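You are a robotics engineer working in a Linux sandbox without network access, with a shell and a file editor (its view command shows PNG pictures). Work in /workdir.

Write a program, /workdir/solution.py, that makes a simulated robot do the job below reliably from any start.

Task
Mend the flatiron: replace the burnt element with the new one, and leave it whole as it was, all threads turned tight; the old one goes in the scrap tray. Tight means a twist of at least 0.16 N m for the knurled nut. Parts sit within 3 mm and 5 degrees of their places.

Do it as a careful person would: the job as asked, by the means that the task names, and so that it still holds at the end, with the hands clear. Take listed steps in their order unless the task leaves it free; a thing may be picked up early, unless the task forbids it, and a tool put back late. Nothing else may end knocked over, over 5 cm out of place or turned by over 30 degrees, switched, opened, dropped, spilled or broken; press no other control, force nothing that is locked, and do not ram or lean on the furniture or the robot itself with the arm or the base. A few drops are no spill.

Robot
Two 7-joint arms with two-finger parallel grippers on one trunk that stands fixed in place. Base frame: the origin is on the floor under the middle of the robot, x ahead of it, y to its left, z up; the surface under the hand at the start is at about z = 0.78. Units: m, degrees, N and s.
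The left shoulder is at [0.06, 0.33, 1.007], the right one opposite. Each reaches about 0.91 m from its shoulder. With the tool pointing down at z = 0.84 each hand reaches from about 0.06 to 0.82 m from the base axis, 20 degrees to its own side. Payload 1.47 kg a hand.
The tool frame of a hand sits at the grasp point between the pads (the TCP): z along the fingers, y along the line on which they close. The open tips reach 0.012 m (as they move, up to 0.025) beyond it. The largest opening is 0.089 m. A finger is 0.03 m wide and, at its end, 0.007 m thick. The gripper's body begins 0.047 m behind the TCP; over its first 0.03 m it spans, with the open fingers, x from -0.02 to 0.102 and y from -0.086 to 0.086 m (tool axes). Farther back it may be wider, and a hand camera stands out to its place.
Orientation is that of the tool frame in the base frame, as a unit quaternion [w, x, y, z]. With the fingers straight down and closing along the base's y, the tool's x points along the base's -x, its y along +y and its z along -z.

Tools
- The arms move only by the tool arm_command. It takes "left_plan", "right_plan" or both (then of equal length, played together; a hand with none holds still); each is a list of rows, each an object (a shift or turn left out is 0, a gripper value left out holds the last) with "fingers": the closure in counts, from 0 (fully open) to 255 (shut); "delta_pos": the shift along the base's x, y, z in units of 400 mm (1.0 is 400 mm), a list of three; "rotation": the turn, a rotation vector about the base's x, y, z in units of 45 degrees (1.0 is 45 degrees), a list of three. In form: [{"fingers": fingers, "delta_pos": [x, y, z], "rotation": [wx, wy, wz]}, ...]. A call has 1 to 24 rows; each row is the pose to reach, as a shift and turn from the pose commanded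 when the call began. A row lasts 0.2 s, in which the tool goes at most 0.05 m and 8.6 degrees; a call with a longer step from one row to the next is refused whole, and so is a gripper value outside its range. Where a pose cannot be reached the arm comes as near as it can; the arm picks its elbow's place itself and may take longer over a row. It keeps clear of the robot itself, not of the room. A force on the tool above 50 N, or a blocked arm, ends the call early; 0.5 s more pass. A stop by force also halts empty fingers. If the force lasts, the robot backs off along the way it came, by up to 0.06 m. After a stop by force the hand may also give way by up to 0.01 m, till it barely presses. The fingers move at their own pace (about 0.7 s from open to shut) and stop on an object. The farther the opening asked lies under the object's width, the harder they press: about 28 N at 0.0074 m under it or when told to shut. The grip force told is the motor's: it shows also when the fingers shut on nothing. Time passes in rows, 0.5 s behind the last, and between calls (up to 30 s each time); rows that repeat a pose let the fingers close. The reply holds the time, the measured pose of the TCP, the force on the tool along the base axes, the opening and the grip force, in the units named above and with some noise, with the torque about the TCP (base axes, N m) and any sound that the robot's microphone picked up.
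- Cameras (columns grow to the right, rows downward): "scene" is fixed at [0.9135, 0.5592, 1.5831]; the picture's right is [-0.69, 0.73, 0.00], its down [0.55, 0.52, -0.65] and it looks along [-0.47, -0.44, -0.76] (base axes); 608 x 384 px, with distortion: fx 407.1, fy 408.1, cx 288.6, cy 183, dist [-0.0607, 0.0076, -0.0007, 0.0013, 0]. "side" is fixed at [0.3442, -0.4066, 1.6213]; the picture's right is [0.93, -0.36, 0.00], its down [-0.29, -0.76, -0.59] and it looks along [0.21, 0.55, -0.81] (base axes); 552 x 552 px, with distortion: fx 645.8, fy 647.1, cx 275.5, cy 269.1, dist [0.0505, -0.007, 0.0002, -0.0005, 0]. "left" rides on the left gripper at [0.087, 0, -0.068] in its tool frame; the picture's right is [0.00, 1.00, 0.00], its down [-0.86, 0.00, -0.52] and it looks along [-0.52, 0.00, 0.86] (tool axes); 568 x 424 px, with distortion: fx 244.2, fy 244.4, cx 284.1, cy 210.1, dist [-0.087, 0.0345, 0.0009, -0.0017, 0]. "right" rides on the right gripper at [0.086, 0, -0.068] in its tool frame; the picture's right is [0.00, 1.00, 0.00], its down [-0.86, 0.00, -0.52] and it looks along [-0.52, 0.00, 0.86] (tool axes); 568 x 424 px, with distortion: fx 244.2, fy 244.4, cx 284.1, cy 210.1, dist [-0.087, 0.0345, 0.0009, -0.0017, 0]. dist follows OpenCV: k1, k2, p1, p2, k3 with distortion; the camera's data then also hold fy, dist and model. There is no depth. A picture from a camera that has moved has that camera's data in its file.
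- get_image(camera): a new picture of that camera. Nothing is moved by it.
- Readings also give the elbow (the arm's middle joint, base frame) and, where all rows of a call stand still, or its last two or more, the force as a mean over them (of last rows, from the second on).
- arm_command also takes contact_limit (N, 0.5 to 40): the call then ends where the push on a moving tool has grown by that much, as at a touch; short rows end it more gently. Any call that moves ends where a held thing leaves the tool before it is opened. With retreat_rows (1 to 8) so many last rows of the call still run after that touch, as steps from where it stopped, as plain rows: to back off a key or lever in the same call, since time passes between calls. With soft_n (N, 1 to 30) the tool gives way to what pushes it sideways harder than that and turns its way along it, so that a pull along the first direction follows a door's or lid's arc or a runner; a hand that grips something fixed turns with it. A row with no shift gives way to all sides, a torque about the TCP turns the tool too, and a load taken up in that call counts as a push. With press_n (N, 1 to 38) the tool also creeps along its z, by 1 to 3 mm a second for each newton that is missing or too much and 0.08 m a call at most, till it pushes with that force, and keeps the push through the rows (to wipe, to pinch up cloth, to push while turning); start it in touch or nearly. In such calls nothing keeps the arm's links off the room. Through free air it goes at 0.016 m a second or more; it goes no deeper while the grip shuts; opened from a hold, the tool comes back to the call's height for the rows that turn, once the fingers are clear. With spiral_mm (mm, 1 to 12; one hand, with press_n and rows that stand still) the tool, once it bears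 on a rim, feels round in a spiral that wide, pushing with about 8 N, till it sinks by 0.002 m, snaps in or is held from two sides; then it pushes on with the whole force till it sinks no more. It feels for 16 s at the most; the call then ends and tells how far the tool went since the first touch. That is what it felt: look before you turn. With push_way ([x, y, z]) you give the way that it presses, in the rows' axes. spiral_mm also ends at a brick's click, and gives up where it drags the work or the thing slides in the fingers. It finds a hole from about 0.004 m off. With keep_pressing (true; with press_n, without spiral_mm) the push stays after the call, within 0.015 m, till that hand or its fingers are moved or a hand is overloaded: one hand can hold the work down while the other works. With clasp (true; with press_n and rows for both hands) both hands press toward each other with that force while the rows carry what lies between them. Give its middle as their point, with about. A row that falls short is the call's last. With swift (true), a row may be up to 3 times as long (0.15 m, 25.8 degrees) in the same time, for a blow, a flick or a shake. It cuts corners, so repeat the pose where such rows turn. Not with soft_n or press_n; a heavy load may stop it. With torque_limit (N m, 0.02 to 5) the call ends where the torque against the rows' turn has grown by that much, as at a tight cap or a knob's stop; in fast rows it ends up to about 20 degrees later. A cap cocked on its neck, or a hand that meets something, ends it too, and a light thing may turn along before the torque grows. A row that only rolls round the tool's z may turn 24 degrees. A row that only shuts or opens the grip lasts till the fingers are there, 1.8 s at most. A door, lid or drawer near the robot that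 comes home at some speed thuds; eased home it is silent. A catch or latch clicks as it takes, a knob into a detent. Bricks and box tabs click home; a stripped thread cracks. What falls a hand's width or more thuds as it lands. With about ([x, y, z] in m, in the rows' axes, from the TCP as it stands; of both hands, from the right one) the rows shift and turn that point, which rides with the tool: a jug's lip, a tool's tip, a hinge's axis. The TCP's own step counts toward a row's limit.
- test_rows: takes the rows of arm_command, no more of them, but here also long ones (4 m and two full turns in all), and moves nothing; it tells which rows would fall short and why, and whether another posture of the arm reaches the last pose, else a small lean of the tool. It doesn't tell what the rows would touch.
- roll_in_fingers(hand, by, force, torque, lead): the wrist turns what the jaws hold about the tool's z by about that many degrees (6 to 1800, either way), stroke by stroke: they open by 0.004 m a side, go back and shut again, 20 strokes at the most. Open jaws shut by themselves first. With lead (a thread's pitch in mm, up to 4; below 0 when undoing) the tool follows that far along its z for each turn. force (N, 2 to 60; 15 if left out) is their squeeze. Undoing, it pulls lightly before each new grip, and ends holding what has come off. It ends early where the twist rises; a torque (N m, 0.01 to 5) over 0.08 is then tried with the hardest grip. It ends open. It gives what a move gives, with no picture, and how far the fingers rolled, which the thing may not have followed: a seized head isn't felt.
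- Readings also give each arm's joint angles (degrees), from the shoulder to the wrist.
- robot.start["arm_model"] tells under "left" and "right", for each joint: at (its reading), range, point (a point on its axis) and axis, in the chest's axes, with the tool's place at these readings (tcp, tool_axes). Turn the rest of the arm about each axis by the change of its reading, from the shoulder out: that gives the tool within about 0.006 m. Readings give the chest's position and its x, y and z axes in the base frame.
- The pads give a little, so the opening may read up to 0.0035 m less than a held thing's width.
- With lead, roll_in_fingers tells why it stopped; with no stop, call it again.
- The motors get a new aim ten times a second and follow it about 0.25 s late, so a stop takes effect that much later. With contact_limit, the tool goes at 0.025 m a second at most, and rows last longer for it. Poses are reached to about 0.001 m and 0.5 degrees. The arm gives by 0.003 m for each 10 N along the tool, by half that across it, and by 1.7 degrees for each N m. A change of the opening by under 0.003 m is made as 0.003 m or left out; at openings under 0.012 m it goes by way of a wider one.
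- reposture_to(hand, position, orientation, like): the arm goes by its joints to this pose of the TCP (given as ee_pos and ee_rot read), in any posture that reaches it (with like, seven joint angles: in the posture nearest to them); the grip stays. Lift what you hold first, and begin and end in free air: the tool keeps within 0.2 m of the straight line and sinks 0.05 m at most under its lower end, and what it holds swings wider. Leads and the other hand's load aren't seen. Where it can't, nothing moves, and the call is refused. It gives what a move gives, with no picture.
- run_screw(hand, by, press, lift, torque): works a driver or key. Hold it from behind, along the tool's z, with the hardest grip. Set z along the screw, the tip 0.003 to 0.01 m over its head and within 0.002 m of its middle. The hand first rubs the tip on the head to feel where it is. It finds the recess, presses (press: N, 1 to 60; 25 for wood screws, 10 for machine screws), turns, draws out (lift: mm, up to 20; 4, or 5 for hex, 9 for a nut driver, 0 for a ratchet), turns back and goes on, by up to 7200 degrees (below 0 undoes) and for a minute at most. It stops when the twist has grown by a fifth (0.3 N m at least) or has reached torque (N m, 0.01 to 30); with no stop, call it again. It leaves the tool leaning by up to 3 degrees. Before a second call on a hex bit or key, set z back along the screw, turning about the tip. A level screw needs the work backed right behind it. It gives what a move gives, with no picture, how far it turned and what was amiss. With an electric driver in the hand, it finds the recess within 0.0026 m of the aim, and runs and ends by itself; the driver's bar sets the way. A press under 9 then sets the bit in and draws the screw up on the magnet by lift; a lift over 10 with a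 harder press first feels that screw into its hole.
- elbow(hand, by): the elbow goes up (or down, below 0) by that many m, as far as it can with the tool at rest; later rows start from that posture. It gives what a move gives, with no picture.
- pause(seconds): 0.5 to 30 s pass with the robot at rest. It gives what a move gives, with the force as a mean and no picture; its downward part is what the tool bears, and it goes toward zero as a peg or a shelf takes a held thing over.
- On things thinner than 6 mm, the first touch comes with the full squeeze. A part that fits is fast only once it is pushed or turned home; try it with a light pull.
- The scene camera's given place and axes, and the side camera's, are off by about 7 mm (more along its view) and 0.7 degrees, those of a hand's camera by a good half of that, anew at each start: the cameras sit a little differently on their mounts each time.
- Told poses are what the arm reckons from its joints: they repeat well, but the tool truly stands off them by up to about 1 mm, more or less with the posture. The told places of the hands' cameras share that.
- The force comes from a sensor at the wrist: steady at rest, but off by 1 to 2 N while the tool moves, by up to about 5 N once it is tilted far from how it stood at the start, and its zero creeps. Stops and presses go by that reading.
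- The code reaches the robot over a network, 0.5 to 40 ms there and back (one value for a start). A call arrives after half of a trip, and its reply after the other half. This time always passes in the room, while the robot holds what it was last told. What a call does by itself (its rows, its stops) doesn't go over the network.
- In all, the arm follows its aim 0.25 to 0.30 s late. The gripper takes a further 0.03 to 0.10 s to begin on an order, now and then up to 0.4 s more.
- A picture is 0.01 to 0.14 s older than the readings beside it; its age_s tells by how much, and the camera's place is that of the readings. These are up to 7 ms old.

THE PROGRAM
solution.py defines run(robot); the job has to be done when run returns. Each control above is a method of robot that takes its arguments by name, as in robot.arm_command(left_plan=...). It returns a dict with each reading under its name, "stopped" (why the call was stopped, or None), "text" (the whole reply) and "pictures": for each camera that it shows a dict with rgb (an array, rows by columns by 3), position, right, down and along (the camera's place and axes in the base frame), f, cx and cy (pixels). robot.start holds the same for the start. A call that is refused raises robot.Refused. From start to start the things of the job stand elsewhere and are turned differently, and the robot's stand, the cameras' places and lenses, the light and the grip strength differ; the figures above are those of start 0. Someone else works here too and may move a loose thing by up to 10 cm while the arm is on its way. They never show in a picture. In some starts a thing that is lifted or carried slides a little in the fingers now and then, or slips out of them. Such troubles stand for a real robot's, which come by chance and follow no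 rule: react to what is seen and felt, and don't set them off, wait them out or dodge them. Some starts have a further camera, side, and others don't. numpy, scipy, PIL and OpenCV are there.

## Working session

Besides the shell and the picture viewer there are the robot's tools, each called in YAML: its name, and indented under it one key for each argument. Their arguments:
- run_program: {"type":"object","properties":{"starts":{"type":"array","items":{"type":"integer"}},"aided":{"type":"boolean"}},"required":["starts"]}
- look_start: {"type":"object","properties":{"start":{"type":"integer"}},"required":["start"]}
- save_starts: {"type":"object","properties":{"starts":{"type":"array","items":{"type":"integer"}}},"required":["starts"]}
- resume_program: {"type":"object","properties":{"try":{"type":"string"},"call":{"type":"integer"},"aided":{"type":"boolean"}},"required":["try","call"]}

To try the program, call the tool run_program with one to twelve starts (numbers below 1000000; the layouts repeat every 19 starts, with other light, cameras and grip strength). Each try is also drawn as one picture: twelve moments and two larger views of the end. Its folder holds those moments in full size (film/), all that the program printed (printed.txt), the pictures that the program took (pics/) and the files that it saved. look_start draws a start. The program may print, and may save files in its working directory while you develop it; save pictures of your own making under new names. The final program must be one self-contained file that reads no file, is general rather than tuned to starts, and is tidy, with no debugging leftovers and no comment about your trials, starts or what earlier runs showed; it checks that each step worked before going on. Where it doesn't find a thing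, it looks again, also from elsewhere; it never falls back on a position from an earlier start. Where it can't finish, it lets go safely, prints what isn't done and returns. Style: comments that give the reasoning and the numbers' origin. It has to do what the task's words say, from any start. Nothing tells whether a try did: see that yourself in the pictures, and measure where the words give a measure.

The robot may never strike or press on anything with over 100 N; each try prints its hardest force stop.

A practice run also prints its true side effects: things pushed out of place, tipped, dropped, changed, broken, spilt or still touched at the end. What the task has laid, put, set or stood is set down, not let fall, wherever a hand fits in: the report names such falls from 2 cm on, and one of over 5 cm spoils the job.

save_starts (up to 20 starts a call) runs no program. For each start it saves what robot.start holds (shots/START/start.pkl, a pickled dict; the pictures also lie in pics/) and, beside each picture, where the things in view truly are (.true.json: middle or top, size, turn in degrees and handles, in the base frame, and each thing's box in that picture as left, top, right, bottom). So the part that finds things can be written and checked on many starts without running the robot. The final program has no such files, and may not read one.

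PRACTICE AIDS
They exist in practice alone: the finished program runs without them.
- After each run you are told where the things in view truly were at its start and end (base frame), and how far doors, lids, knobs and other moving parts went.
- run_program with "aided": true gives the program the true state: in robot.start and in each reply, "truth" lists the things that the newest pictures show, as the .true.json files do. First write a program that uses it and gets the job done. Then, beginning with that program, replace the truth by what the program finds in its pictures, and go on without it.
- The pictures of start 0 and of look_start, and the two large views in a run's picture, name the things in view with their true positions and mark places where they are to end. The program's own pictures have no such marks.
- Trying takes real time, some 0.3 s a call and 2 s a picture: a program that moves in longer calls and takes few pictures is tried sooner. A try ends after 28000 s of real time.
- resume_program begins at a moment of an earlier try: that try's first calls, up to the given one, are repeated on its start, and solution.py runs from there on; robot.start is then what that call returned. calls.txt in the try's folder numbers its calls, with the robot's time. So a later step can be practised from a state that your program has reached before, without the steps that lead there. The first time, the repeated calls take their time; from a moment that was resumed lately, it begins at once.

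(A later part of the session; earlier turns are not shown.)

```bash
cd /workdir; cat src/d_vision.py
```

```text
# ---------------------------------------------------------------- pictures

def finger_solids(opening):
    """The fingers and the gripper's body in the hand's frame, a little oversize."""
    half = opening / 2 / MM
    tip = 13 * np.clip((half - 20) / 24, 0, 1) ** 2 - 26  # the tips draw back as they open
    solids = [prism(box(-22, 22, -75, 75), 46, 90)]
    for side in (np.array([1, 1, 1]), np.array([1, -1, 1])):
        pad = prism(box(-13, 13, half - 0.5, half + 9), tip, tip + 40, box(-15, 15, half - 0.5, half + 17))
        link = prism(box(-19, 19, half - 1, half + 25), tip + 35, 70, box(-22, 22, 0, 75))
        solids += [pad * side, link * side]
    return [points * MM for points in solids]


def told_pose(picture):
    pose = shift(picture["position"])
    pose[:3, :3] = Rotation.from_matrix(np.array([picture[k] for k in ("right", "down", "along")]).T).as_matrix()
    return pose


class Lens:
    """How a camera truly sits on its mount: a pose in the told camera's frame."""

    def __init__(self):
        self.error = np.eye(4)


class View:
    """One picture, with the pose and opening of the hand that took it."""

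    def __init__(self, picture, told, lens, hand, opening):
        self.image = picture["rgb"].astype(np.float32)
        pixels = self.image[::4, ::4].reshape(-1, 3)
        order = np.argsort(pixels.min(axis=1))
        # The table is the largest bright, colourless thing in view; glints lie above it.
        self.white = np.median(pixels[order[len(order) * 75 // 100:len(order) * 92 // 100]], axis=0) + 1
        self.focal = np.array([picture["f"], picture["fy"]])
        self.centre = np.array([picture["cx"], picture["cy"]])
        self.dist = picture["dist"]
        self.told, self.lens, self.hand = told, lens, hand
        self.fingers = [planes_of(points) for points in finger_solids(opening)]
        self.slack = np.eye(4)  # this posture's own error, found along with a fit

    @property
    def pose(self):
        return self.told @ self.lens.error @ self.slack

    def project(self, points):
        p = carry(inv(self.pose), points)
        x, y = (p[..., k] / np.maximum(p[..., 2], 1e-3) for k in (0, 1))
        k1, k2, p1, p2, k3 = self.dist
        r2 = np.minimum(x * x + y * y, 3)  # the lens model folds back beyond the picture
        radial = 1 + r2 * (k1 + r2 * (k2 + r2 * k3))
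        u = x * radial + 2 * p1 * x * y + p2 * (r2 + 2 * x * x)
        v = y * radial + 2 * p2 * x * y + p1 * (r2 + 2 * y * y)
        return np.stack([u, v], -1) * self.focal + self.centre

    def shows(self, points, things=()):
        """Which points lie inside the picture, and neither behind the fingers nor these things."""
        pixels = self.project(points)
        seen = ((pixels > 3) & (pixels < np.array(self.image.shape[1::-1]) - 4)).all(axis=-1)
        for solids, pose in [(self.fingers, self.hand)] + [(t.shape.solids, t.pose) for t in things]:
            back = inv(pose)
            seen[seen] = ~hidden_by(solids, carry(back, points[seen]), carry(back, self.pose[:3, 3]))
        return seen

    def read(self, pixels):
        return cv2.remap(self.image, pixels.astype(np.float32), None, cv2.INTER_LINEAR,
                         borderMode=cv2.BORDER_REPLICATE)

    def from_above(self, xs, ys, z):
        """The picture redrawn on the level z (rows along x), and a weight that says how well
        each cell is seen: 0 behind the fingers, else the pixels that fall on it."""
        coarse = np.meshgrid(*[v.reshape(-1, 2).mean(1) for v in (xs, ys)], [z], indexing="ij")
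        cells = np.stack(coarse, -1)[:, :, 0]
        rays = cells - self.pose[:3, 3]
        seen = self.shows(cells.reshape(-1, 3)).reshape(cells.shape[:2])
        weight = cv2.erode(seen * (-rays[..., 2] / norm(rays) ** 3), np.ones((3, 3)))
        pixels, weight = (cv2.resize(a.astype(np.float32), None, fx=2, fy=2)
                          for a in (self.project(cells), weight))
        return self.read(pixels), weight


class Thing:
    """A shape at a pose. `doubt` is how far a fit may move it: mm along, then degrees about
    its own axes (one standard deviation)."""

    def __init__(self, shape, pose, doubt=(0, 0, 0, 0, 0, 0)):
        self.shape, self.pose, self.doubt = shape, pose, doubt
        self.score = self.seen = 0.0

    def off(self, pose):
        """How far the most displaced corner stands from where it would at this pose."""
        return norm(carry(self.pose - pose, self.shape.corners)).max()

    def edges(self, view, others=()):
        points, along, outward, kind, weight = self.shape.facing(carry(inv(self.pose), view.pose[:3, 3]))
        points, R = carry(self.pose, points), self.pose[:3, :3]
        keep = view.shows(points, [other for other in others if other is not self])
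        return points[keep], along[keep] @ R.T, outward[keep] @ R.T, kind[keep], weight[keep]

    def tone(self, views, others=()):
        """How well its colours agree with the pictures, from 0 to 1."""
        colours, points = zip(*self.shape.patches)
        points, agreed = carry(self.pose, points), []
        for view in views:
            pixels = view.read(view.project(points)[None])[0] / view.white
            agreed += [likeness(pixels[k], colours[k]) for k in np.flatnonzero(view.shows(points, [self, *others]))]
        return float(np.mean(agreed)) if agreed else 0.5


def half_clear(brightness):
    """The step in grey levels that counts as half an edge: 12 % of the light, plus the grain."""
    return 0.12 * brightness + 5


def match_edges(view, points, along, outward, kind, reach):
    """For each model point, the nearest clear edge across it, within about `reach` (m).

    Returns its offset and the search width in pixels, its clearness (0 to 1), and the
    offset's change per m that the point moves."""
    pixels = view.project(points)
    slopes = np.stack([view.project(points + 1e-5 * axis) - pixels for axis in (X, Y, Z)], -1) / 1e-5
    tangent = unit(np.einsum("nij,nj->ni", slopes, along))
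    normal = tangent[:, ::-1] * [1, -1]
    normal *= np.where(np.einsum("ni,nij,nj->n", normal, slopes, outward) < 0, -1, 1)[:, None]
    gain = np.einsum("ni,nij->nj", normal, slopes)
    width = np.clip(reach * norm(gain), 1.0, 10)
    steps = np.arange(-2 * np.ceil(width.max()) - 2, 2 * np.ceil(width.max()) + 2.1, 0.5)
    across = pixels[:, None] + steps[:, None] * normal[:, None]
    profile = sum(view.read(across + k * tangent[:, None]) for k in (-1, 0, 1)) / 3
    before, here, after = profile[:, :-4], profile[:, 2:-2], profile[:, 4:]
    rise = after - before
    response = np.choose(kind[:, None], [norm(rise) / np.sqrt(3), rise.mean(-1), -rise.mean(-1),
                                         (after + before - 2 * here).mean(-1)])
    left, mid, right = response[:, :-2], response[:, 1:-1], response[:, 2:]
    offset = steps[3:-3] + 0.25 * (left - right) / np.minimum(left - 2 * mid + right, -1e-3)
    contrast = np.maximum(mid, 0) / half_clear(here[:, 1:-1].mean(-1))
    clear = np.where((mid >= left) & (mid > right), contrast ** 2 / (1 + contrast ** 2), 0)
    best = np.arange(len(points)), (clear * np.exp(-0.5 * (offset / width[:, None]) ** 2)).argmax(1)
    return offset[best], width, clear[best], gain


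def fit(things, views, reach=4 * MM, others=(), lens_doubt=(0, 0, 0, 0, 0, 0), rounds=8):
    """Move the things (and, given lens_doubt, the camera on its mount) till the edges agree.

    Gauss-Newton on the offsets across the edges. Each thing gets a score from 0 to 1, the
    share of its edges in view that the pictures bear out, and the count of those in view."""
    arm_doubt = (0.4, 0.4, 0.3, 0.05, 0.05, 0.05) if len(views) > 1 else (0,) * 6
    doubt = np.array([t.doubt for t in things] + [arm_doubt] * len(views) + [lens_doubt], float)
    scale = (doubt * [MM, MM, MM, *np.radians([1, 1, 1])]).ravel()
    moved = np.zeros(len(scale))  # in standard deviations
    for width in np.geomspace(reach, 0.4 * MM, rounds - 2).tolist() + [0.4 * MM] * 2:
        normal, pull = np.eye(len(scale)), -moved
        for i, thing in enumerate(things):
            agreed = thing.seen = 0.0
            for j, view in enumerate(views):
                points, along, outward, kind, weight = thing.edges(view, [*things, *others])
                if len(points) == 0:
                    continue
                offset, window, clear, gain = match_edges(view, points, along, outward, kind, width)
                rows = np.zeros((len(points), len(scale)))
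                for k, frame, sign in ((i, thing.pose, 1), (len(things) + j, view.pose, -1),
                                       (len(doubt) - 1, view.pose, -1)):
                    lever = np.cross(points - frame[:3, 3], gain)
                    rows[:, 6 * k:6 * k + 6] = sign * np.c_[gain @ frame[:3, :3], lever @ frame[:3, :3]]
                rows *= scale
                trust = weight * clear / (1 + (offset / (0.7 * window)) ** 2) ** 2 / window ** 2
                normal += rows.T @ (rows * trust[:, None])
                pull = pull + rows.T @ (offset * trust)
                agreed += (weight * clear * np.exp(-0.5 * offset ** 2)).sum()
                thing.seen += weight.sum()
            thing.score = agreed / max(thing.seen, 1e-9)
        step = np.linalg.solve(normal, pull)
        moved += step
        changes = [shift(s[:3]) @ turn(np.degrees(s[3:])) for s in (step * scale).reshape(-1, 6)]
        for thing, change in zip(things, changes):
            thing.pose = thing.pose @ change
        for view, change in zip(views, changes[len(things):]):
            view.slack = view.slack @ change
        views[0].lens.error = views[0].lens.error @ changes[-1]
    for view in views:
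        view.slack = np.eye(4)
    return things[0]


def tint_of(rgb):
    """Log brightness and two log colour ratios."""
    r, g, b = np.moveaxis(np.log(np.asarray(rgb, np.float32) + 0.03), -1, 0)
    return np.stack([(r + g + b) / 3, r - g, g - b], -1)


def likeness(rgb, colour):
    """How like a colour these pixels are, from 0 to 1. Brightness counts for less than hue,
    since shade and sheen change it."""
    aim = tint_of(colour)
    spread = np.r_[0.45, 0.1 + 0.4 * np.abs(aim[1:])].astype(np.float32)
    return np.exp(-0.5 * (((tint_of(rgb) - aim) / spread) ** 2).sum(-1))


def grain_of(image):
    """Edge strength and direction per cell, as a complex number with the angle doubled."""
    scale = half_clear(cv2.blur(image.mean(-1), (3, 3)))[..., None]
    slope = (cv2.Sobel(image, -1, 0, 1) + 1j * cv2.Sobel(image, -1, 1, 0)) / (4 * scale)
    grain = (slope ** 2).mean(-1)
    return grain / (1 + np.abs(grain))


def search(shape, views, area, z, count=3, yaws=range(0, 360, 6)):
    """The likeliest places for a shape that stands at height z with its origin inside
    area (x0, x1, y0, y1): its edges and colours are slid over the views, seen from above."""
    cell = 3 * MM
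    rim = int(norm(shape.corners[:, :2]).max() / cell) + 2
    size = [int((area[k + 1] - area[k]) / cell) + 1 for k in (0, 2)]
    xs, ys = (area[2 * k] + cell * (np.arange(2 * (size[k] + 2 * rim)) / 2 - rim - 0.25) for k in (0, 1))
    layers = {}

    def layer(height, colour=None):
        key = round(height / (8 * MM))
        if key not in layers:
            layers[key] = [view.from_above(xs, ys, z + height) for view in views]
        if (key, colour) not in layers:
            maps = [w * (likeness(cv2.blur(im, (3, 3)) / view.white, colour) if colour else grain_of(im))
                    for view, (im, w) in zip(views, layers[key])]
            mean = sum(maps) / (sum(w for _, w in layers[key]) + 1e-6)
            layers[key, colour] = [cv2.GaussianBlur(np.float32(part), (0, 0), 1.5)[::2, ::2].copy()
                                   for part in (mean.real, mean.imag)]
        return layers[key, colour]

    def under(image, point):
        i, j = np.round(point[:2] / cell).astype(int) + rim
        return image[i:i + size[0], j:j + size[1]]

    points, along, _, _, weight = shape.facing(100 * Z)
    chosen = np.searchsorted(np.cumsum(weight), (np.arange(70) + 0.5) / 70 * weight.sum())
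    scores = []
    for yaw in yaws:
        T = turn(yaw * Z)
        edges, colours = np.zeros((2, *size), np.float32)
        for point, (ax, ay, _) in zip(carry(T, points[chosen]), carry(T, along[chosen])):
            real, imag = layer(point[2])
            edges += under(real, point) * float(ay * ay - ax * ax)
            edges -= under(imag, point) * float(2 * ax * ay)
        for colour, point in shape.patches:
            colours += under(layer(point[2], colour)[0], carry(T, point))
        scores.append(edges / 70 * (0.1 + colours / len(shape.patches)))
    scores, yaws, found = np.array(scores), np.array(yaws), []
    for _ in range(count):
        k, i, j = np.unravel_index(scores.argmax(), scores.shape)
        found.append(flat(area[0] + i * cell, area[2] + j * cell, z, yaws[k]))
        scores[np.abs(wrap(yaws - yaws[k])) < 15, max(i - 4, 0):i + 5, max(j - 4, 0):j + 5] = -1
    return found


def square(pose, half):
    x, y = pose[:2, 3]
    return x - half, x + half, y - half, y + half


def best_fit(shape, guesses, doubt, views, others=(), reach=4 * MM):
    """The best of the fits from these guesses, and from around it: like edges side by side
    (the element's wires, a rim and its shadow) can catch a single fit."""
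    def attempt(pose):
        return fit([Thing(shape, pose, doubt)], views, reach, others)

    def merit(thing):
        return thing.score * (0.5 + thing.tone(views, others)) * thing.seen / (thing.seen + 15)

    best = max(map(attempt, guesses), key=merit)
    nudges = [shift(s[:3] * MM) @ turn(s[3:]) for s in np.r_[np.diag(doubt), -np.diag(doubt)]
              if np.abs(s).max() >= 3]
    for _ in range(3):
        rival = max([attempt(best.pose @ nudge) for nudge in nudges], key=merit, default=best)
        if merit(rival) < merit(best) + 0.02:
            break
        best = rival
    return best
```

```bash
cd /workdir; cat src/e_hand.py src/f_table.py
```

```text
# ---------------------------------------------------------------- the arm
# A hand's frame is the tool frame turned over: z up the wrist, x toward the camera. At the
# identity the fingers point down, so a hand that holds a part upright shares its axes.

TURN_OVER = turn(180 * X)
TIPS = 25 * MM       # how far the nearly shut fingers reach below the TCP
SPARE = 12 * MM      # reach kept in hand, since a stretched arm follows badly
ROLL_END = 160       # the wrist rolls 175 degrees either way


class Trouble(Exception):
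    """A step did not work out."""


class Slipped(Trouble):
    """The held part has left the fingers."""


class Hand:
    def __init__(self, robot, side):
        self.robot, self.side, self.lens = robot, side, Lens()
        first_joint = robot.start["arm_model"][side]["point"][0]
        self.shoulder = robot.start["chest position"] + np.array(first_joint) @ robot.start["chest axes"]
        self.note(robot.start)
        self.aim = self.pose  # the commanded pose, which rows are reckoned from
        self.camera = inv(self.pose) @ told_pose(robot.start["pictures"][side])

    def note(self, reply):
        """Keep the readings of a reply; tells whether the call ran to its end."""
        w, x, y, z = reply[self.side + "_ee_rot"]
        tool = shift(reply[self.side + "_ee_pos"])
        tool[:3, :3] = Rotation.from_quat([x, y, z, w]).as_matrix()
        self.pose = tool @ TURN_OVER
        self.elbow = reply[self.side + "_elbow"]
        self.twist = reply[self.side + "_ft_torque"][2]
        self.opening = reply[self.side + "_opening"]
        self.stopped = reply.get("stopped")
        if self.stopped:
            self.aim = self.pose
            if "left the tool" in self.stopped:
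                raise Slipped("it slipped out of the fingers")
        return not self.stopped

    def look(self):
        self.note(self.robot.pause(seconds=0.5))  # a picture is up to 0.14 s old: let the arm settle
        picture = self.robot.get_image(camera=self.side)["pictures"][self.side]
        # The camera's axes are told more finely than the tool's. Its place has an offset of its
        # own, of up to 1 mm, so the place is taken from the readings that the arm is steered by.
        pose = shift(self.pose[:3, 3]) @ turn_of(told_pose(picture) @ inv(self.camera))
        return View(picture, pose @ self.camera, self.lens, pose, self.opening)

    def bearing(self, point):
        return np.degrees(np.arctan2(point[1] - self.shoulder[1], point[0] - self.shoulder[0]))

    def spare(self, poses):
        """How much farther the arm could stretch. From the arm model: the wrist lies 0.247 up the
        tool and 0.076 off its axis, and at most 0.649 from the shoulder."""
        up = poses[..., :3, 2]
        span = poses[..., :3, 3] + 0.247 * up - self.shoulder
        along = (span * up).sum(-1)
        return 0.649 - np.hypot(along, norm(span - along[..., None] * up) - 0.076)

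    def roll_at(self, poses):
        """The wrist's roll at these poses, with the elbow straight up."""
        offset = poses[..., :2, 3] - self.shoulder[:2]
        yaw = np.arctan2(poses[..., 1, 0], poses[..., 0, 0])
        return wrap(np.degrees(yaw - np.arctan2(offset[..., 1], offset[..., 0])))

    def reaches(self, poses):
        return (self.spare(poses) >= SPARE) & (np.abs(self.roll_at(poses)) <= ROLL_END + 1)

    def nearest(self, pose, spare=SPARE):
        """The pose, drawn in toward the shoulder till it is in reach."""
        inward = unit((self.shoulder - pose[:3, 3]) * [1, 1, 0])
        for _ in range(150):
            if self.spare(pose) >= spare:
                break
            pose = stepped(pose, 2 * MM * inward)
        return pose

    def play(self, rows, **limits):
        """Rows of (shift, turn, finger counts or None), in m and degrees."""
        plan = [{"delta_pos": list(np.divide(offset, 0.4)), "rotation": list(np.divide(spin, 45)),
                 **({} if fingers is None else {"fingers": fingers})} for offset, spin, fingers in rows]
        reply = self.robot.arm_command(**{self.side + "_plan": plan}, **limits)
        self.aim = stepped(self.aim, *rows[-1][:2])
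        return self.note(reply)

    def slide(self, target, touch=None, step=0.04):
        """Go straight to a pose; with `touch` (N), slowly, and only till it pushes that hard."""
        limits = {"contact_limit": touch} if touch else {}
        while True:
            offset, spin = step_between(self.aim, target)
            count = int(max(norm(offset) / (min(step, 5 * MM) if touch else step), norm(spin) / 8)) + 1
            rows = [(offset * k / count, spin * k / count, None) for k in range(1, count + 1)]
            if count < 24:
                return self.play(rows + rows[-1:], **limits)
            if not self.play(rows[:24] if count > 26 else rows[:20], **limits):
                return False

    def steer(self, target):
        """Go straight to a pose, turning the way round that the wrist's range allows. The pace
        is gentle, so that a part that slips is not flung."""
        start = self.aim
        yaws = [self.roll_at(pose) + self.bearing(pose[:3, 3]) for pose in (start, target)]
        legs = int(abs(yaws[1] - yaws[0]) / 150) + 1
        for k in range(1, legs + 1):
            via = stepped(start, (target - start)[:3, 3] * k / legs, (yaws[1] - yaws[0]) * k / legs * Z)
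            if not self.slide(via if k < legs else target, step=0.025):
                raise Trouble("the arm was stopped on its way")

    def raise_elbow(self):
        """Bring a wandered elbow up again: the arm's own error changes with its posture."""
        across = np.cross(Z, unit((self.pose[:3, 3] - self.shoulder) * [1, 1, 0]))
        if abs((self.elbow - self.shoulder) @ across) > 0.04:
            with suppress(self.robot.Refused):
                self.note(self.robot.elbow(hand=self.side, by=0.2))

    def rise(self, height, **options):
        return self.slide(stepped(self.aim, height * Z), **options)

    def settle(self, target, touch):
        """Go to a pose, and take out most of the lag if it is more than the arm's smallest step."""
        self.slide(target, touch)
        lag = (self.pose - target)[:3, 3]
        if norm(lag[:2]) > 0.6 * MM:
            self.aim = stepped(self.aim, 0.7 * lag)
            self.slide(target, touch)

    def sink(self, height, touch, step=5 * MM):
        """Go straight down to a height, or till something bears the tool. A stop lets the arm
        give way, so what merely binds on a stud's flank comes free and the way is taken up again."""
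        while True:
            start = self.pose[2, 3]
            if self.slide(at_height(self.aim, height), touch, step) or self.pose[2, 3] > start - 1 * MM:
                return

    def swing(self, target):
        """Go to a pose by the joints, elbow up, which undoes the wandering that many straight
        moves bring. The tool may sag by 50 mm on the way."""
        x, y, z, w = Rotation.from_matrix((target @ TURN_OVER)[:3, :3]).as_quat()
        out = norm((target[:3, 3] - self.shoulder)[:2]) - 0.55
        like = [-self.bearing(target[:3, 3]), 16 + 220 * out, 0, 97 - 300 * out, 0, 68 + 90 * out,
                np.clip(self.roll_at(target), -170, 170)]
        reply = self.robot.reposture_to(hand=self.side, position=list(target[:3, 3]),
                                        orientation=[w, x, y, z], like=like)
        self.aim = target
        if not self.note(reply):
            raise Trouble("the arm was stopped on its way")

    @staticmethod
    def counts(opening):
        """The fingers' order for an opening; 0 is shut, which also presses hardest."""
        return float(np.clip(252.5 - 2820 * opening, 0, 255)) if opening else 255

    def fingers(self, opening):
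        self.play([(STILL, STILL, self.counts(opening))] * 2)

    def roll(self, angle, opening, offset=STILL, pace=24, **limits):
        """Set the fingers, then turn about the upright while shifting by `offset`."""
        count = int(np.ceil(abs(angle) / pace))
        return self.play([(offset * k / count, angle * k / count * Z, self.counts(opening))
                          for k in range(count + 1)], **limits)


# ---------------------------------------------------------------- room on the table

TABLE = 0.78
WORK_AREA = (0.33, 0.93, -0.42, 0.72)
DEPTH = 0.28  # the strip behind the front edge that the job's things use; clutter stands beyond


def lattice(x0, x1, y0, y1, z):
    xs, ys = (np.linspace(a, b, int((b - a) / 14) + 2) for a, b in ((x0, x1), (y0, y1)))
    return np.stack(np.meshgrid(xs, ys, [z]), -1).reshape(-1, 3) * MM


# The hand's underside, half open: finger tips, knuckles, body, camera.
UNDERSIDE = np.r_[lattice(-15, 15, -38, 38, -23), lattice(-22, 22, -60, 60, 8),
                  lattice(-25, 25, -80, 80, 40), lattice(-40, 110, -40, 40, 45)]


class Table:
    """Where the table is bare, as a grid seen from above."""
    CELL = 2.5 * MM

    def __init__(self, views, mat, tray, element):
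        self.xs, self.ys = (WORK_AREA[k] + self.CELL * np.arange(
            2 * int((WORK_AREA[k + 1] - WORK_AREA[k]) / self.CELL / 2)) for k in (0, 2))
        layers = [(image / view.white, weight) for view in views
                  for image, weight in [view.from_above(self.xs, self.ys, TABLE)]]
        # Tall things hide the table from some sides, so one clear sight of it is enough.
        # The median takes out the seams and veins of the top.
        self.bare = np.any([(likeness(cv2.medianBlur(image, 5), (0.95, 0.95, 0.95)) > 0.55) & (weight > 1.5)
                            for image, weight in layers], axis=0)
        greys = np.array([np.where(weight > 0, image.mean(-1), np.nan) for image, weight in layers])
        mat_front = carry(mat.pose, mat.shape.corners)[:, 0].min()
        middle = np.abs(self.ys - mat.pose[1, 3] - 0.1) < 0.3
        self.front = self.rim(greys[:, :, middle], self.xs, self.xs < mat_front + 0.02, 1)
        strip = (self.xs > self.front) & (self.xs < self.front + DEPTH)
        self.left = self.rim(greys[:, strip].transpose(0, 2, 1), self.ys, self.ys > element.pose[1, 3] + 0.03, -1)
        self.bare |= self.heights([mat, tray], 5 * MM) > 0  # these are kept track of, wherever they go
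        self.bare[self.xs > self.front + DEPTH] = False

    @staticmethod
    def rim(greys, positions, allowed, inward):
        """The straight line across the first axis where the views agree that the bright top ends."""
        steps = inward * np.log((greys[:, 4:] + 0.05) / (greys[:, :-4] + 0.05))
        seen = np.isfinite(steps)
        strength = np.clip(np.nan_to_num(steps), -0.15, 0.15).sum((0, 2)) / (seen.sum((0, 2)) + 100)
        return positions[2:-2][np.argmax(np.where(allowed[2:-2], cv2.blur(strength, (1, 3)).ravel(), -1))]

    def cells(self, points):
        index = np.round((points[..., :2] - [self.xs[0], self.ys[0]]) / self.CELL).astype(int)
        return np.clip(index, 0, np.array(self.bare.shape) - 1)

    def at(self, grid, points):
        index = self.cells(points)
        return grid[index[..., 0], index[..., 1]]

    def heights(self, things, margin=0.0):
        """The tops of these things, spread sideways by the margin."""
        grid = np.zeros(self.bare.shape, np.float32)
        hulls = [carry(thing.pose, points) for thing in things for points in thing.shape.hulls]
        for points in sorted(hulls, key=lambda p: p[:, 2].max()):
            outline = cv2.convexHull(self.cells(points)[:, ::-1].astype(np.int32))
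            cv2.fillConvexPoly(grid, outline, float(points[:, 2].max()))
        width = 2 * round(margin / self.CELL) + 1
        return cv2.dilate(grid, cv2.getStructuringElement(cv2.MORPH_ELLIPSE, (width, width)))

    def clears(self, hand_poses, heights):
        """Whether the hand stays above these heights, for each of its poses."""
        points = np.einsum("...ij,nj->...ni", hand_poses[..., :3, :3], UNDERSIDE) + hand_poses[..., None, :3, 3]
        return (points[..., 2] > self.at(heights, points)).all(axis=-1)

    def spots(self, part, hand, things, home, gap, overhang, stretch):
        """Poses on the bare table for a part, handiest first: `gap` from all things, at most
        `overhang` over the edge, with room for the hand, and in reach at carrying height
        (with `stretch`, just above the table)."""
        outside = (self.xs < self.front + 0.01)[:, None] | (self.ys > self.left - 0.01)
        free = (self.bare | outside) & (self.heights(things) == 0)
        room = cv2.distanceTransform(free.astype(np.uint8), cv2.DIST_L2, 3) * self.CELL
        corners = part.shape.corners[:, :2]
        outline = corners[ConvexHull(corners).vertices]
        rim = np.concatenate([np.linspace(a, b, int(norm(b - a) / 0.012) + 1, endpoint=False)
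                              for a, b in zip(outline, np.roll(outline, -1, axis=0))])
        footprint = level(np.r_[rim, rim * 0.5], 0)
        places = np.stack(np.meshgrid(self.xs[::3], self.ys[::3], [TABLE]), -1).reshape(-1, 3)
        places = places[(self.at(room, places) > gap) & (places[:, 0] > self.front + 0.025)
                        & (places[:, 1] < self.left - 0.025)]
        heights, poses, costs = self.heights(things, 8 * MM), [], []
        heights[self.xs > self.front + DEPTH + 0.03] = np.inf
        for yaw in range(0, 360, 10):
            points = places[:, None] + carry(turn(yaw * Z), footprint)
            space = self.at(room, points).min(axis=1)
            over = np.maximum(self.front - points[..., 0].min(1), points[..., 1].max(1) - self.left)
            good = np.flatnonzero((space >= gap) & (over <= overhang))
            T = np.tile(turn(yaw * Z), (len(good), 1, 1))
            T[:, :3, 3] = places[good]
            high = T @ part.grip
            high[:, 2, 3] = high[:, 2, 3] + 0.04 if stretch else part.carry_height
            usable = hand.reaches(high) & self.clears(T @ part.grip, heights)
            poses.append(T[usable])
            costs.append((norm(places[good] - home[:3, 3]) + 0.0005 * abs(wrap(yaw - yaw_of(home)))
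                          - 4 * np.minimum(space[good], 0.02) + 4 * np.maximum(over[good], -0.02))[usable])
        return np.concatenate(poses)[np.argsort(np.concatenate(costs))]

    def plan(self, parts, hand, things, home, needed):
        """A spot for each part, such that the hand also keeps room at the `needed` poses."""
        for gap, overhang, stretch in ((14, -10, 0), (10, 0, 0), (8, 15, 0), (8, 15, 1), (6, 30, 1), (3, 40, 1)):
            for skip in (0, 0.15, 0.4, 0.7, 0.95):  # if the first part's spot blocks the rest, vary it
                placed, reserved = [], list(needed)
                for part in parts:
                    steady = part.shape in (HOOD, PLATE)  # these are broad enough to overhang
                    options = self.spots(part, hand, [*things, *placed], home, gap * MM,
                                         (overhang if steady else -8) * MM, stretch)
                    options = options[0 if placed else int(skip * len(options)):]
                    for pose in options[::len(options) // 150 + 1]:
                        thing = Thing(part.shape, pose)
                        if self.clears(np.array(reserved), self.heights([thing], 8 * MM)).all():
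                            placed.append(thing)
                            reserved.append(pose @ part.grip)
                            break
                    else:
                        break
                if len(placed) == len(parts):
                    return [thing.pose for thing in placed]
                if not placed:
                    break
        raise Trouble("there is no room on the table for the parts")
```

```bash
cd /workdir; sed -n 1,420p src/g_job.py
```

```text
# ---------------------------------------------------------------- the job

SOLE = TABLE + 4 * MM                # the iron stands on its mat
STUD_TIP = 118 * MM                  # above the sole's underside, as the seats are
CARRY = SOLE + STUD_TIP + 20 * MM    # parts travel with their undersides this high
CLEAR = CARRY + TIPS + 3 * MM        # and the empty hand this high
HIGH = CLEAR + 35 * MM               # from here the finger tips pass the studs even in a sagging swing
GAPE = 55 * MM                       # 8 mm a side round the widest grip, the hood's dial
NUT_SEAT = 104 * MM
THREAD = 6.1 * MM                    # a nut's way from tight to free, at 1 mm a turn
STROKE = 2 * ROLL_END
LEAD = STROKE / 360 * MM
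TIGHT = 0.21                         # N m: 0.16 is asked, and the reading is good to 0.03

# Where holes are tried round the studs, nearest first: a honeycomb as fine as their play.
AIMS = sorted((np.array([i + j / 2, j * 0.866]) * 1.3 * MM for i in range(-2, 3) for j in range(-2, 3)
               if abs(i + j) <= 2), key=lambda aim: norm(aim * [1, 1.1]))

SURE, LIKELY = 0.5, 0.4              # scores of a fit: beyond doubt; enough if nothing fits better
UPRIGHT = (3, 3, 0.5, 0.5, 0.5, 3)   # doubts (see Thing) for what stands on a level top
ASKEW = (6, 6, 8, 8, 6, 4)           # and for what may lie across something
IN_HAND = (3, 0.5, 3, 0.7, 4, 1)     # the pads centre a part, but let it slide and nod


def leaned(pose, pitch=0, roll=0):
    """A hand's pose leaned about the finger tips, and raised so that their corners go no lower."""
    lift = 11 * MM * abs(np.sin(np.radians(pitch)))
    return pose @ shift(0, 0, lift - TIPS) @ turn(roll * X) @ turn(pitch * Y) @ shift(0, 0, TIPS)


class Part(Thing):
    """Something to grip. In mm: its seat on the base (x, z), the TCP's place on it (x, z), its
    width there, and how far above its underside the holes begin."""

    def __init__(self, shape, seat, grip, width, hole_height=0, lean=0, droop=0, weight=1.5):
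        super().__init__(shape, np.eye(4), UPRIGHT)
        self.seat = shift(seat[0] * MM, 0, seat[1] * MM)
        self.grip = leaned(shift(grip[0] * MM, 0, grip[1] * MM), lean)
        self.width, self.weight = width * MM, weight
        self.holes = level([(x, 0) for x in ((0,) if shape is NUT else STUDS)], hole_height) * MM
        self.carry_height = CARRY + self.grip[2, 3] + droop * MM
        self.spot = None

    def hand_above(self, pose, holding=False):
        """Where the hand travels over the part at this pose, or with the part."""
        hand = turn(yaw_of(pose) * Z) @ self.grip
        hand[:3, 3] = *(pose @ self.grip)[:2, 3], self.carry_height if holding else CLEAR
        return hand

    def lies_at(self, pose, within):
        return norm(carry(self.pose, self.holes) - carry(pose, self.holes)).max() < within


class Job:
    def __init__(self, robot):
        self.robot, self.hand = robot, Hand(robot, "left")
        self.nuts = [Part(NUT, (x, NUT_SEAT / MM), (0, 27.5), 25.4) for x in STUDS]
        for nut in self.nuts:
            nut.doubt = (3, 3, 0.5, 0.5, 0.5, 0)
        self.handle = Part(HANDLE, (0, 34), (0, 74), 23.9)
        self.hood = Part(HOOD, (0, 8), (0, 54), 37.2, hole_height=24)
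        self.plate = Part(PLATE, (0, 10.5), (0, 34.5), 12.7, weight=5)
        self.covers = [self.handle, self.hood, self.plate]
        # An element is held by its terminal block, so its nose droops. The wrist leans back, to
        # clear the rear stud; more for the burnt one, so that the arm reaches farther into the tray.
        self.burnt = Part(BURNT, (0, 8), (-79, 30), 34.1, lean=-18, droop=12)
        self.new = Part(NEW, (0, 8), (-81, 30), 34.1, lean=-5, droop=12)
        self.new.doubt = ASKEW
        self.iron = Part(BASE, (0, 0), (0, 108), 23.9)
        self.iron.doubt = (3, 3, 0.2, 0, 0, 2)
        self.mat, self.tray = (Thing(shape, np.eye(4), (5, 5, 0.2, 0, 0, 3)) for shape in (MAT, TRAY))
        self.stack, self.aside = [], [self.new]
        self.restack([self.burnt, self.plate, self.hood, self.handle, *self.nuts])
        self.held = self.hold = None  # the part in the hand, and its pose there
        self.table = None
        self.taken = []     # spots that proved not to be free
        self.moved = False  # whether anything has moved since the spots were planned

    def restack(self, stack):
        """Note what is on the base now, and make the iron's model to match."""
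        self.aside = [part for part in dict.fromkeys(self.aside + self.stack) if part not in stack]
        self.stack = stack
        self.iron.shape = Shape("iron").add(BASE, np.eye(4))
        for part in stack[stack.index(self.hood) if self.hood in stack else 0:]:
            self.iron.shape.add(part.shape, part.seat)

    def seat_of(self, part):
        return self.iron.pose @ part.seat

    def around(self, thing):
        """The things that may hide some of this one."""
        return [other for other in (self.iron, *self.aside) if other is not thing]

    # ---- looking

    def survey(self, turned=0):
        """Two views of the whole work area, from over the table's edge."""
        views = []
        for y in (0.42, 0.08):
            self.travel(flat(0.45, y, 1.10, 180 + turned))
            views.append(self.hand.look())
        return views

    def circle(self, point, rolls):
        """Views of a place from several sides."""
        views = []
        for roll in rolls:
            self.travel(flat(*point[:2], 0.99, self.hand.bearing(point) + roll), spare=0.04)
            views.append(self.hand.look())
        return views

    def match(self, thing, guesses, views, least, doubt=None, reach=4 * MM):
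        """Fit a thing from these guesses, and take the pose if it scores at least this much."""
        others = self.around(thing)
        found = best_fit(thing.shape, guesses, doubt or thing.doubt, views, others, reach)
        if self.table and thing in self.aside and thing is not self.held:
            # One view tells heights poorly. What lies nearly flat lies flat, on the table or the mat.
            ground = max(TABLE, self.table.at(self.table.heights([self.mat]), found.pose[:3, 3]))
            if tilt_of(found.pose) < 4 and found.pose[2, 3] < ground + 2.5 * MM:
                pose = flat(*found.pose[:2, 3], ground, yaw_of(found.pose))
                found = best_fit(thing.shape, [pose], (3, 3, 0, 0, 0, thing.doubt[5]), views, others, reach)
        if found.score < least or found.seen < 20:
            return False
        thing.pose = found.pose
        return True

    def scan(self, thing, views, area=WORK_AREA):
        """Find a thing anywhere in an area of the table."""
        if self.table:
            area = np.clip(area, [self.table.front - 0.02] * 2 + [-1] * 2, [self.table.front + DEPTH + 0.03] * 2 + [1] * 2)
        z, doubt, rivals = SOLE if thing is self.iron else TABLE, thing.doubt, []
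        if thing in self.aside:
            z, doubt = TABLE + (15 if thing is self.new else 3) * MM, ASKEW[:5] + (4 * (thing.shape is not NUT),)
            rivals = [other.pose for other in self.around(thing)]  # several parts share one outline
        yaws = [yaw_of(thing.pose)] if thing.shape is NUT else range(0, 360, 6)
        guesses = [guess for guess in search(thing.shape, views, area, z, 5, yaws)
                   if all(norm((guess - rival)[:2, 3]) > 0.022 for rival in rivals)]
        return self.match(thing, [thing.pose, *guesses[:3]], views, LIKELY, doubt, 6 * MM)

    def calibrate(self):
        """Find the iron, and from it and its mat, seen from five sides, how the camera truly sits."""
        for turned in (0, 25, -20):
            self.hand.lens.error = np.eye(4)
            views = self.survey(turned)
            rough = [best_fit(thing.shape, search(thing.shape, views, WORK_AREA, z), (8, 8, 3, 0, 0, 4), views, reach=8 * MM)
                     for thing, z in ((self.iron, SOLE), (self.mat, TABLE))]
            self.iron.pose, self.mat.pose = (flat(*thing.pose[:2, 3], z, yaw_of(thing.pose))
                                             for thing, z in zip(rough, (SOLE, TABLE)))
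            close = self.circle(self.iron.pose[:3, 3], (-90, 25, 140))
            views += close
            mount = (3, 3, 5, 0.5, 0.5, 0.5)
            fit([self.mat], views, 10 * MM, [self.iron], mount)
            yaws = yaw_of(self.iron.pose) + np.r_[-12:13:3, 168:193:3]
            guesses = search(self.iron.shape, close, square(self.iron.pose, 0.03), SOLE, 2, yaws)
            self.iron.pose = best_fit(self.iron.shape, guesses, self.iron.doubt, close, reach=3 * MM).pose
            fit([self.iron, self.mat], views, 2 * MM, lens_doubt=mount)
            if self.iron.score > 0.45 and self.mat.score > 0.6:
                return views
        raise Trouble("the iron was not found")

    def hunt(self, thing):
        """Look for a thing that is not where it was: near there first, then everywhere."""
        views = self.circle(thing.pose[:3, 3], (-100, 130))
        if not (self.scan(thing, views, square(thing.pose, 0.14)) or self.scan(thing, self.survey())):
            raise Trouble(f"the {thing.shape.name} was not found")

    def fell_back(self, part, views):
        """Whether a part that was let go over the studs has come down onto its seat."""
        seat = self.seat_of(part)
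        if part in self.aside and part.lies_at(at_height(seat, part.pose[2, 3]), 15 * MM):
            if self.match(part, [seat], views, LIKELY) and part.lies_at(seat, 3 * MM):
                self.restack(self.stack + [part])
                return True
        return False

    def viewpoint(self, thing):
        """From above its grip; for what has none in reach, with the camera looking outward."""
        if isinstance(thing, Part) and self.hand.spare(thing.hand_above(thing.pose)) > -0.04:
            return thing.hand_above(thing.pose)
        return flat(*thing.pose[:2, 3], 0.99, self.hand.bearing(thing.pose[:3, 3]) + 140)

    def find(self, thing):
        """Go over a thing and take its pose afresh, since anything may have been moved."""
        if thing in self.stack:
            thing = self.iron
        before = thing.pose
        for _ in range(4):
            start = self.viewpoint(thing)
            self.travel(start)
            views = [self.hand.look()]
            if isinstance(thing, Part) and self.fell_back(thing, views):
                return
            if not (self.match(thing, [thing.pose], views, SURE) or self.scan(thing, views, square(thing.pose, 0.12))):
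                self.hunt(thing)
            elif norm((self.viewpoint(thing) - start)[:3, 3]) < 12 * MM:
                break
        else:
            raise Trouble(f"the {thing.shape.name} could not be made out")
        for part in self.stack:
            part.pose = self.seat_of(part)
        if thing.off(before) > 15 * MM:
            self.moved, self.taken = True, []
            if thing is self.iron:
                self.scan(self.mat, views, square(self.mat.pose, 0.12))

    def measure_hold(self):
        """Find how the held part sits in the fingers; returns the view, or None if it can't be told."""
        part, view = self.held, self.hand.look()
        if abs(self.hand.opening - part.width) > 4 * MM:
            raise Slipped("the fingers are empty")
        part.pose = view.hand @ self.hold
        doubt = {NUT: (3, 0.5, 3, 0.3, 3, 0), HOOD: (2, 0.5, 3, 0.7, 4, 4)}.get(part.shape, IN_HAND)
        if not self.match(part, [part.pose], [view], 0.3, doubt):
            return None
        self.hold = inv(view.hand) @ part.pose
        return view

    # ---- moving parts

    def travel(self, target, spare=SPARE):
        """Go to a pose above the studs, or as near to it as the arm reaches."""
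        hand = self.hand
        target = hand.nearest(target, spare)
        offset, spin = step_between(hand.aim, target)
        if self.held in (self.new, self.burnt):
            sides = [hand.roll_at(pose) + hand.bearing(pose[:3, 3]) > 0 for pose in (hand.aim, target)]
            if sides[0] != sides[1] and norm(spin) > 20:
                # The long nose swings out toward the clutter at the back, so turn near the table's edge.
                x, y, z = (hand.aim + target)[:3, 3] / 2
                hand.steer(shift(min(x, self.table.front + DEPTH - 0.19), y, z) @ turn_of(self.held.grip))
        elif not self.held and (norm(offset) > 0.06 or norm(spin) > 20):
            if hand.aim[2, 3] < HIGH - 2 * MM:
                hand.slide(hand.nearest(at_height(hand.aim, HIGH)))
            hand.swing(hand.nearest(at_height(target, max(HIGH, target[2, 3]))))
        offset, spin = step_between(hand.aim, target)
        if norm(offset) > 0.3 * MM or norm(spin) > 0.3:
            hand.steer(target)

    def descend(self, pose, touch=4):
        """Come down to a pose, feeling all the way; tells whether the hand got there."""
        hand = self.hand
        straight_down = norm((hand.aim - pose)[:2, 3]) < 4 * MM
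        if straight_down or hand.slide(hand.nearest(stepped(pose, 0.03 * Z), 0), touch):
            hand.slide(pose, touch)
        return norm((hand.pose - pose)[:3, 3]) < 2.5 * MM

    def grasp(self, part, pose):
        """Come down on a part and shut the fingers."""
        hand = self.hand
        if self.descend(pose):
            hand.fingers(0)
            if abs(hand.opening - part.width) < 3 * MM:
                return
        if part in self.nuts and part in self.aside:  # a nut can be taken from any side: try another
            roll = wrap(hand.roll_at(part.pose) + 65)
            part.pose = flat(*part.pose[:3, 3], hand.bearing(part.pose[:3, 3]) + (roll if abs(roll) < 150 else roll + 180))
        raise Trouble("the fingers did not get round it")

    def release(self):
        """Open the fingers and rise straight to where the hand clears the studs."""
        if self.held:
            self.held.pose, self.held = self.hand.pose @ self.hold, None
        if abs(self.hand.opening - GAPE) > 3 * MM:
            self.hand.fingers(GAPE)
        self.lift(CLEAR)

    def lift(self, height):
        """Rise to a height; slowly near the studs, where a part may jam and lift the iron."""
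        hand = self.hand
        if height - hand.aim[2, 3] < 2 * MM:
            return
        at_studs = norm((hand.pose - self.iron.pose)[:2, 3]) < 0.1
        free = height if at_studs else min(height, hand.aim[2, 3] + 0.03)
        for _ in range(6):
            if hand.slide(at_height(hand.aim, free), self.held and self.held.weight + 5):
                break
            hand.rise(-3 * MM, touch=3)  # ease off, so that the next pull is reckoned from nothing again
        else:
            hand.sink(TABLE, 4)
            raise Slipped("it jammed on the way up, and was put back")
        if height - hand.aim[2, 3] > 2 * MM:
            hand.slide(hand.nearest(at_height(hand.aim, height)))

    def pick(self, part):
        if part in self.nuts and part in self.stack:
            self.unscrew(part)
            part.pose = flat(*part.pose[:3, 3], yaw_of(self.hand.pose))
        else:
            self.travel(part.hand_above(part.pose))
            self.grasp(part, part.pose @ part.grip)
        if part is self.new:
            part.spot = part.pose  # where it can be laid back for a fresh grip
        self.held, self.hold = part, inv(part.grip)
        self.restack([other for other in self.stack if other is not part])
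        self.lift(part.carry_height)

    def bring_over(self, goal, place):
        """Carry the held part over its place (a function) at a thing that may be moved meanwhile."""
        for _ in range(3):
            self.travel(self.held.hand_above(place(), True))
            self.hand.raise_elbow()
            view, before = self.measure_hold(), goal.pose
            if view is None:
                raise Trouble("it hangs too crookedly in the fingers")
            in_sight = goal.edges(view, self.around(goal))[4].sum() > 40
            if in_sight and not self.match(goal, [before], [view], 0.3):
                self.scan(goal, [view], square(before, 0.12))
            if goal.off(before) < 8 * MM:  # half hidden, it is not measured better than before
                goal.pose = before
                return place()
            self.moved = True
        raise Trouble(f"the {goal.shape.name} does not stay put")

    def lay(self, pose):
        """Set the held part down at a pose and let go once it rests, unless something is in the way."""
        hand, target = self.hand, pose @ inv(self.hold)
        if self.descend(stepped(target, 5 * MM * Z)):
            hand.sink(target[2, 3] - 8 * MM, 3, step=2 * MM)
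        if (hand.pose - target)[2, 3] > 6 * MM:
            self.lift(self.held.carry_height)
            return False
        self.release()
        return True

    def park(self, part):
        for attempt in range(5):
            if attempt or (self.moved and part in self.covers + self.nuts):
                self.plan()
            self.travel(part.hand_above(part.spot, True))
            self.measure_hold()
            if self.lay(part.spot):
                return
            self.taken.append(Thing(part.shape, part.spot))
        raise Trouble("no free spot was found for it")

    def parked(self, part):
        return part in self.aside and part.lies_at(part.spot, 12 * MM)

    def scrap_pose(self):
        """The burnt element in the tray, heel toward the arm, tipped sideways if the reach needs it."""
        for tip in sorted(range(-24, 25, 3), key=abs):
            for end in (0, 180):
                pose = self.tray.pose @ flat(0, 0, 4 * MM + 47 * MM * abs(np.sin(np.radians(tip))), end) @ turn(tip * X)
                nose_out = pose[:2, 0] @ (pose[:2, 3] - self.hand.shoulder[:2]) > 0
                if nose_out and self.hand.spare(stepped(pose, 0.03 * Z) @ self.burnt.grip) > SPARE:
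                    return pose
        raise Trouble("the scrap tray is out of reach")

    def scrap(self, part):
        part.spot = self.bring_over(self.tray, self.scrap_pose)
        if not self.lay(part.spot):
            raise Trouble("something is in the way")
        part.pose = flat(*part.pose[:2, 3], TABLE + 4 * MM, yaw_of(part.pose))  # it has settled flat

    def scrapped(self, part):
        x, y, z = carry(inv(self.tray.pose) @ part.pose, [8 * MM, 0, 0])
        return part in self.aside and abs(x) < 0.035 and abs(y) < 0.03 and z < 0.014

    def mount(self, part):
        """Thread the held part onto the studs and lower it to its seat.

        The holes leave 1 mm of play. A miss holds the hand up, or makes the part nod in the
        fingers; then it is measured anew and tried a little to one side."""
        hand, seat = self.hand, self.bring_over(self.iron, partial(self.seat_of, part))
        entry = STUD_TIP - part.holes[0, 2] - part.seat[2, 3]
        depth = 9 * MM if part in self.nuts else 5 * MM  # a nut's chamfer takes in 3 mm of a near miss
        push = 3 if part is self.new else 5

        def height(above_seat):
            return (seat @ inv(self.hold))[2, 3] + above_seat

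        for aim in AIMS:
            holes = carry(self.hold, part.holes)
            hand.settle(seat @ shift(*aim, entry + 4 * MM) @ inv(self.hold), touch=3)
            hand.sink(height(entry - depth), push, step=2 * MM)
            if hand.pose[2, 3] < height(entry - 0.55 * depth):
                self.measure_hold()
                if (carry(self.hold, part.holes) - holes)[:, 2].max() < 2.5 * MM:
                    break
            self.lift(height(entry + 5 * MM))
            self.measure_hold()
        else:
            raise Trouble("its holes did not find the studs")
        if entry > 10 * MM:
            hand.sink(height(5 * MM), 6)
        if hand.pose[2, 3] < height(8 * MM):
            hand.sink(height(-6 * MM), 4, step=2 * MM)
        if abs(hand.pose[2, 3] - height(0)) > 3.5 * MM:
            raise Trouble("it did not come to rest on its seat")
        self.release()
        part.pose = seat
        self.restack(self.stack + [part])

    def mounted(self, part):
        return part in self.stack

    def draw_in(self, part, needed):
        """Shift a part toward the shoulder, if the hand poses `needed` for it are out of reach."""
        hand = self.hand
        way = max(((hand.nearest(pose, SPARE + 3 * MM) - pose)[:3, 3] for pose in needed), key=norm)
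        if min(hand.spare(pose) for pose in needed) >= SPARE:
            return False
        leans = sorted(np.ndindex(13, 7), key=lambda k: abs(k[0] - 6) + 3 * abs(k[1] - 3))
        grips = [leaned(part.pose @ part.grip, 5 * (i - 6), 5 * (j - 3)) for i, j in leans]
        grip = next((pose for pose in grips if hand.spare(pose @ shift(0, 0, 0.03)) >= SPARE), None)
        if grip is None:
            raise Trouble(f"the {part.shape.name} is out of reach")
        self.travel(at_height(grip, CLEAR))
        self.grasp(part, grip)
        hand.rise(8 * MM, step=2 * MM)
        hand.slide(stepped(hand.aim, way), step=5 * MM)
        hand.slide(stepped(grip, way - 2 * MM * Z), step=2 * MM)
        part.pose, self.moved = stepped(part.pose, way), True
        self.release()
        return True

    def bring_iron_near(self):
        for _ in range(3):
            self.find(self.iron)
```

```bash
cd /workdir; sed -n '421,$p' src/g_job.py
```

```text
            if not self.draw_in(self.iron, [part.hand_above(part.pose, True) for part in self.stack]):
                return
        raise Trouble("the iron is out of reach")

    def transfer(self, part, put, arrived, goal=None):
        """Find, take and put a part, till a fresh look shows that it has arrived."""
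        for _ in range(9):
            try:
                self.free_hand()
                if goal:
                    self.find(goal)
                if goal is not self.iron or part in self.aside:
                    self.find(part)
                if arrived(part):
                    return
                if part in self.stack or not self.draw_in(part, [stepped(part.pose @ part.grip, 0.03 * Z)]):
                    self.pick(part)
                    put(part)
            except Trouble as trouble:
                print(f"{part.shape.name}: {trouble}")
                if isinstance(trouble, Slipped):
                    self.release()
        raise Trouble(f"the {part.shape.name} could not be put in its place")

    def free_hand(self):
        """Start afresh after a failed step: whatever is still held goes back to its spot."""
        if self.held:
            self.lift(self.held.carry_height)
            self.park(self.held)
        self.release()

    # ---- the nuts

    def take_nut(self, nut, roll):
        """Grip a nut on its stud, with the wrist at this roll."""
        place = self.seat_of(nut)[:3, 3]
        nut.pose = flat(*place, self.hand.bearing(place) + roll)
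        self.travel(nut.hand_above(nut.pose))
        self.grasp(nut, nut.pose @ nut.grip)

    def unscrew(self, nut):
        """Turn it off stroke by stroke, following the thread, till a light pull lifts it."""
        hand = self.hand
        self.take_nut(nut, -ROLL_END)
        for _ in range(12):
            hand.roll(STROKE, 0, LEAD * Z)
            nut.seat[2, 3] = min(nut.seat[2, 3] + LEAD, NUT_SEAT + THREAD)
            if nut.seat[2, 3] >= NUT_SEAT + THREAD:
                start = hand.aim
                if hand.rise(10 * MM, touch=6, step=2 * MM):
                    return
                hand.slide(start)
            hand.roll(-STROKE, nut.width + 7 * MM)
        raise Trouble("it does not come off")

    def screw_on(self, nut):
        """Run a nut down till the twist rises, then turn it tight. Tells whether it is home."""
        hand = self.hand
        self.take_nut(nut, ROLL_END)
        for _ in range(12):
            sink = min(LEAD, nut.seat[2, 3] - NUT_SEAT)
            free = hand.roll(-STROKE, 0, -sink * Z, torque_limit=0.1)
            nut.seat[2, 3] -= sink
            if not free:
                return nut.seat[2, 3] < NUT_SEAT + 1.5 * MM and self.tighten(nut)
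            hand.roll(STROKE, nut.width + 7 * MM)
        return False

    def tighten(self, nut):
        """Turn in small steps, reading the twist at rest. The pads ride over the knurls at about
        the twist that is wanted, so each fresh grip gets its chance."""
        hand = self.hand
        nut.seat[2, 3] = NUT_SEAT
        for _ in range(4):
            hand.roll(max(-90 - hand.roll_at(hand.pose), 10), nut.width + 7 * MM)
            zero = hand.twist
            for _ in range(12):
                hand.roll(-4, 0, pace=2)
                if hand.twist - zero >= TIGHT:
                    return True
        return False

    def fasten(self, nut):
        for _ in range(3):
            self.transfer(nut, self.mount, self.mounted, self.iron)
            try:
                if self.screw_on(nut):
                    self.release()
                    return
            except Trouble as trouble:
                print(f"nut: {trouble}")
            self.transfer(nut, self.park, self.parked)
        raise Trouble("a nut could not be turned tight")

    # ---- the steps

    def prepare(self):
        """Clear the right hand away, find everything, and choose a spot for each part."""
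        idle = Hand(self.robot, "right")
        idle.slide(stepped(idle.pose, np.array([0.30, -0.42, 1.12]) - idle.pose[:3, 3]))
        self.hand.fingers(0)
        views = self.calibrate()
        for thing in (self.tray, self.new):
            if not (self.scan(thing, views[:2]) or self.scan(thing, self.survey(25))):
                raise Trouble(f"the {thing.shape.name} was not found")
        views += self.circle(self.new.pose[:3, 3], (140, -70))
        self.match(self.new, [self.new.pose], views[-2:], SURE, reach=6 * MM)
        self.table = Table(views, self.mat, self.tray, self.new)
        self.release()
        self.bring_iron_near()
        self.plan()

    def plan(self):
        """Choose a spot for the held part, and for each that has yet to come off the iron."""
        lying = [part for part in self.aside if part is not self.held]
        stripping = self.burnt in self.stack
        parts = [part for part in (self.burnt, self.new, self.hood, self.plate, self.handle, *self.nuts)
                 if part is self.held or (stripping and part in self.stack[1:])]
        needed = [self.seat_of(part) @ part.grip for part in (self.burnt, self.new)]
        needed += [part.pose @ part.grip for part in lying if part is not self.burnt]
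        needed += [self.scrap_pose() @ self.burnt.grip] * stripping
        things = [self.mat, self.iron, self.tray, *lying, *self.taken]
        for part, spot in zip(parts, self.table.plan(parts, self.hand, things, self.iron.pose, needed)):
            part.spot = spot
        self.moved = False

    def steps(self):
        return [("finding the things", self.prepare),
                *[(f"taking off the {part.shape.name}", partial(self.transfer, part, self.park, self.parked))
                  for part in self.nuts + self.covers],
                ("scrapping the burnt element", partial(self.transfer, self.burnt, self.scrap, self.scrapped, self.tray)),
                *[(f"fitting the {part.shape.name}", partial(self.transfer, part, self.mount, self.mounted, self.iron))
                  for part in [self.new] + self.covers[::-1]],
                *[("screwing a nut on", partial(self.fasten, nut)) for nut in self.nuts]]

    def withdraw(self):
        """Set down what is held, or at the worst lower it where it is, and take the hand away."""
        try:
            self.free_hand()
        except Trouble:
            with suppress(Trouble):
                self.hand.rise(-0.2, touch=4)
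            self.release()
        self.travel(flat(0.40, 0.36, 1.10, 0))


def run(robot):
    job = Job(robot)
    steps = job.steps()
    try:
        while steps:
            steps[0][1]()
            steps.pop(0)
        print("The flatiron is mended, and the burnt element is in the scrap tray.")
    except (Trouble, robot.Refused) as trouble:
        print(f"Stopped: {trouble}. Not done: {', '.join(name for name, _ in steps)}.")
    with suppress(Trouble, robot.Refused):
        job.withdraw()
```

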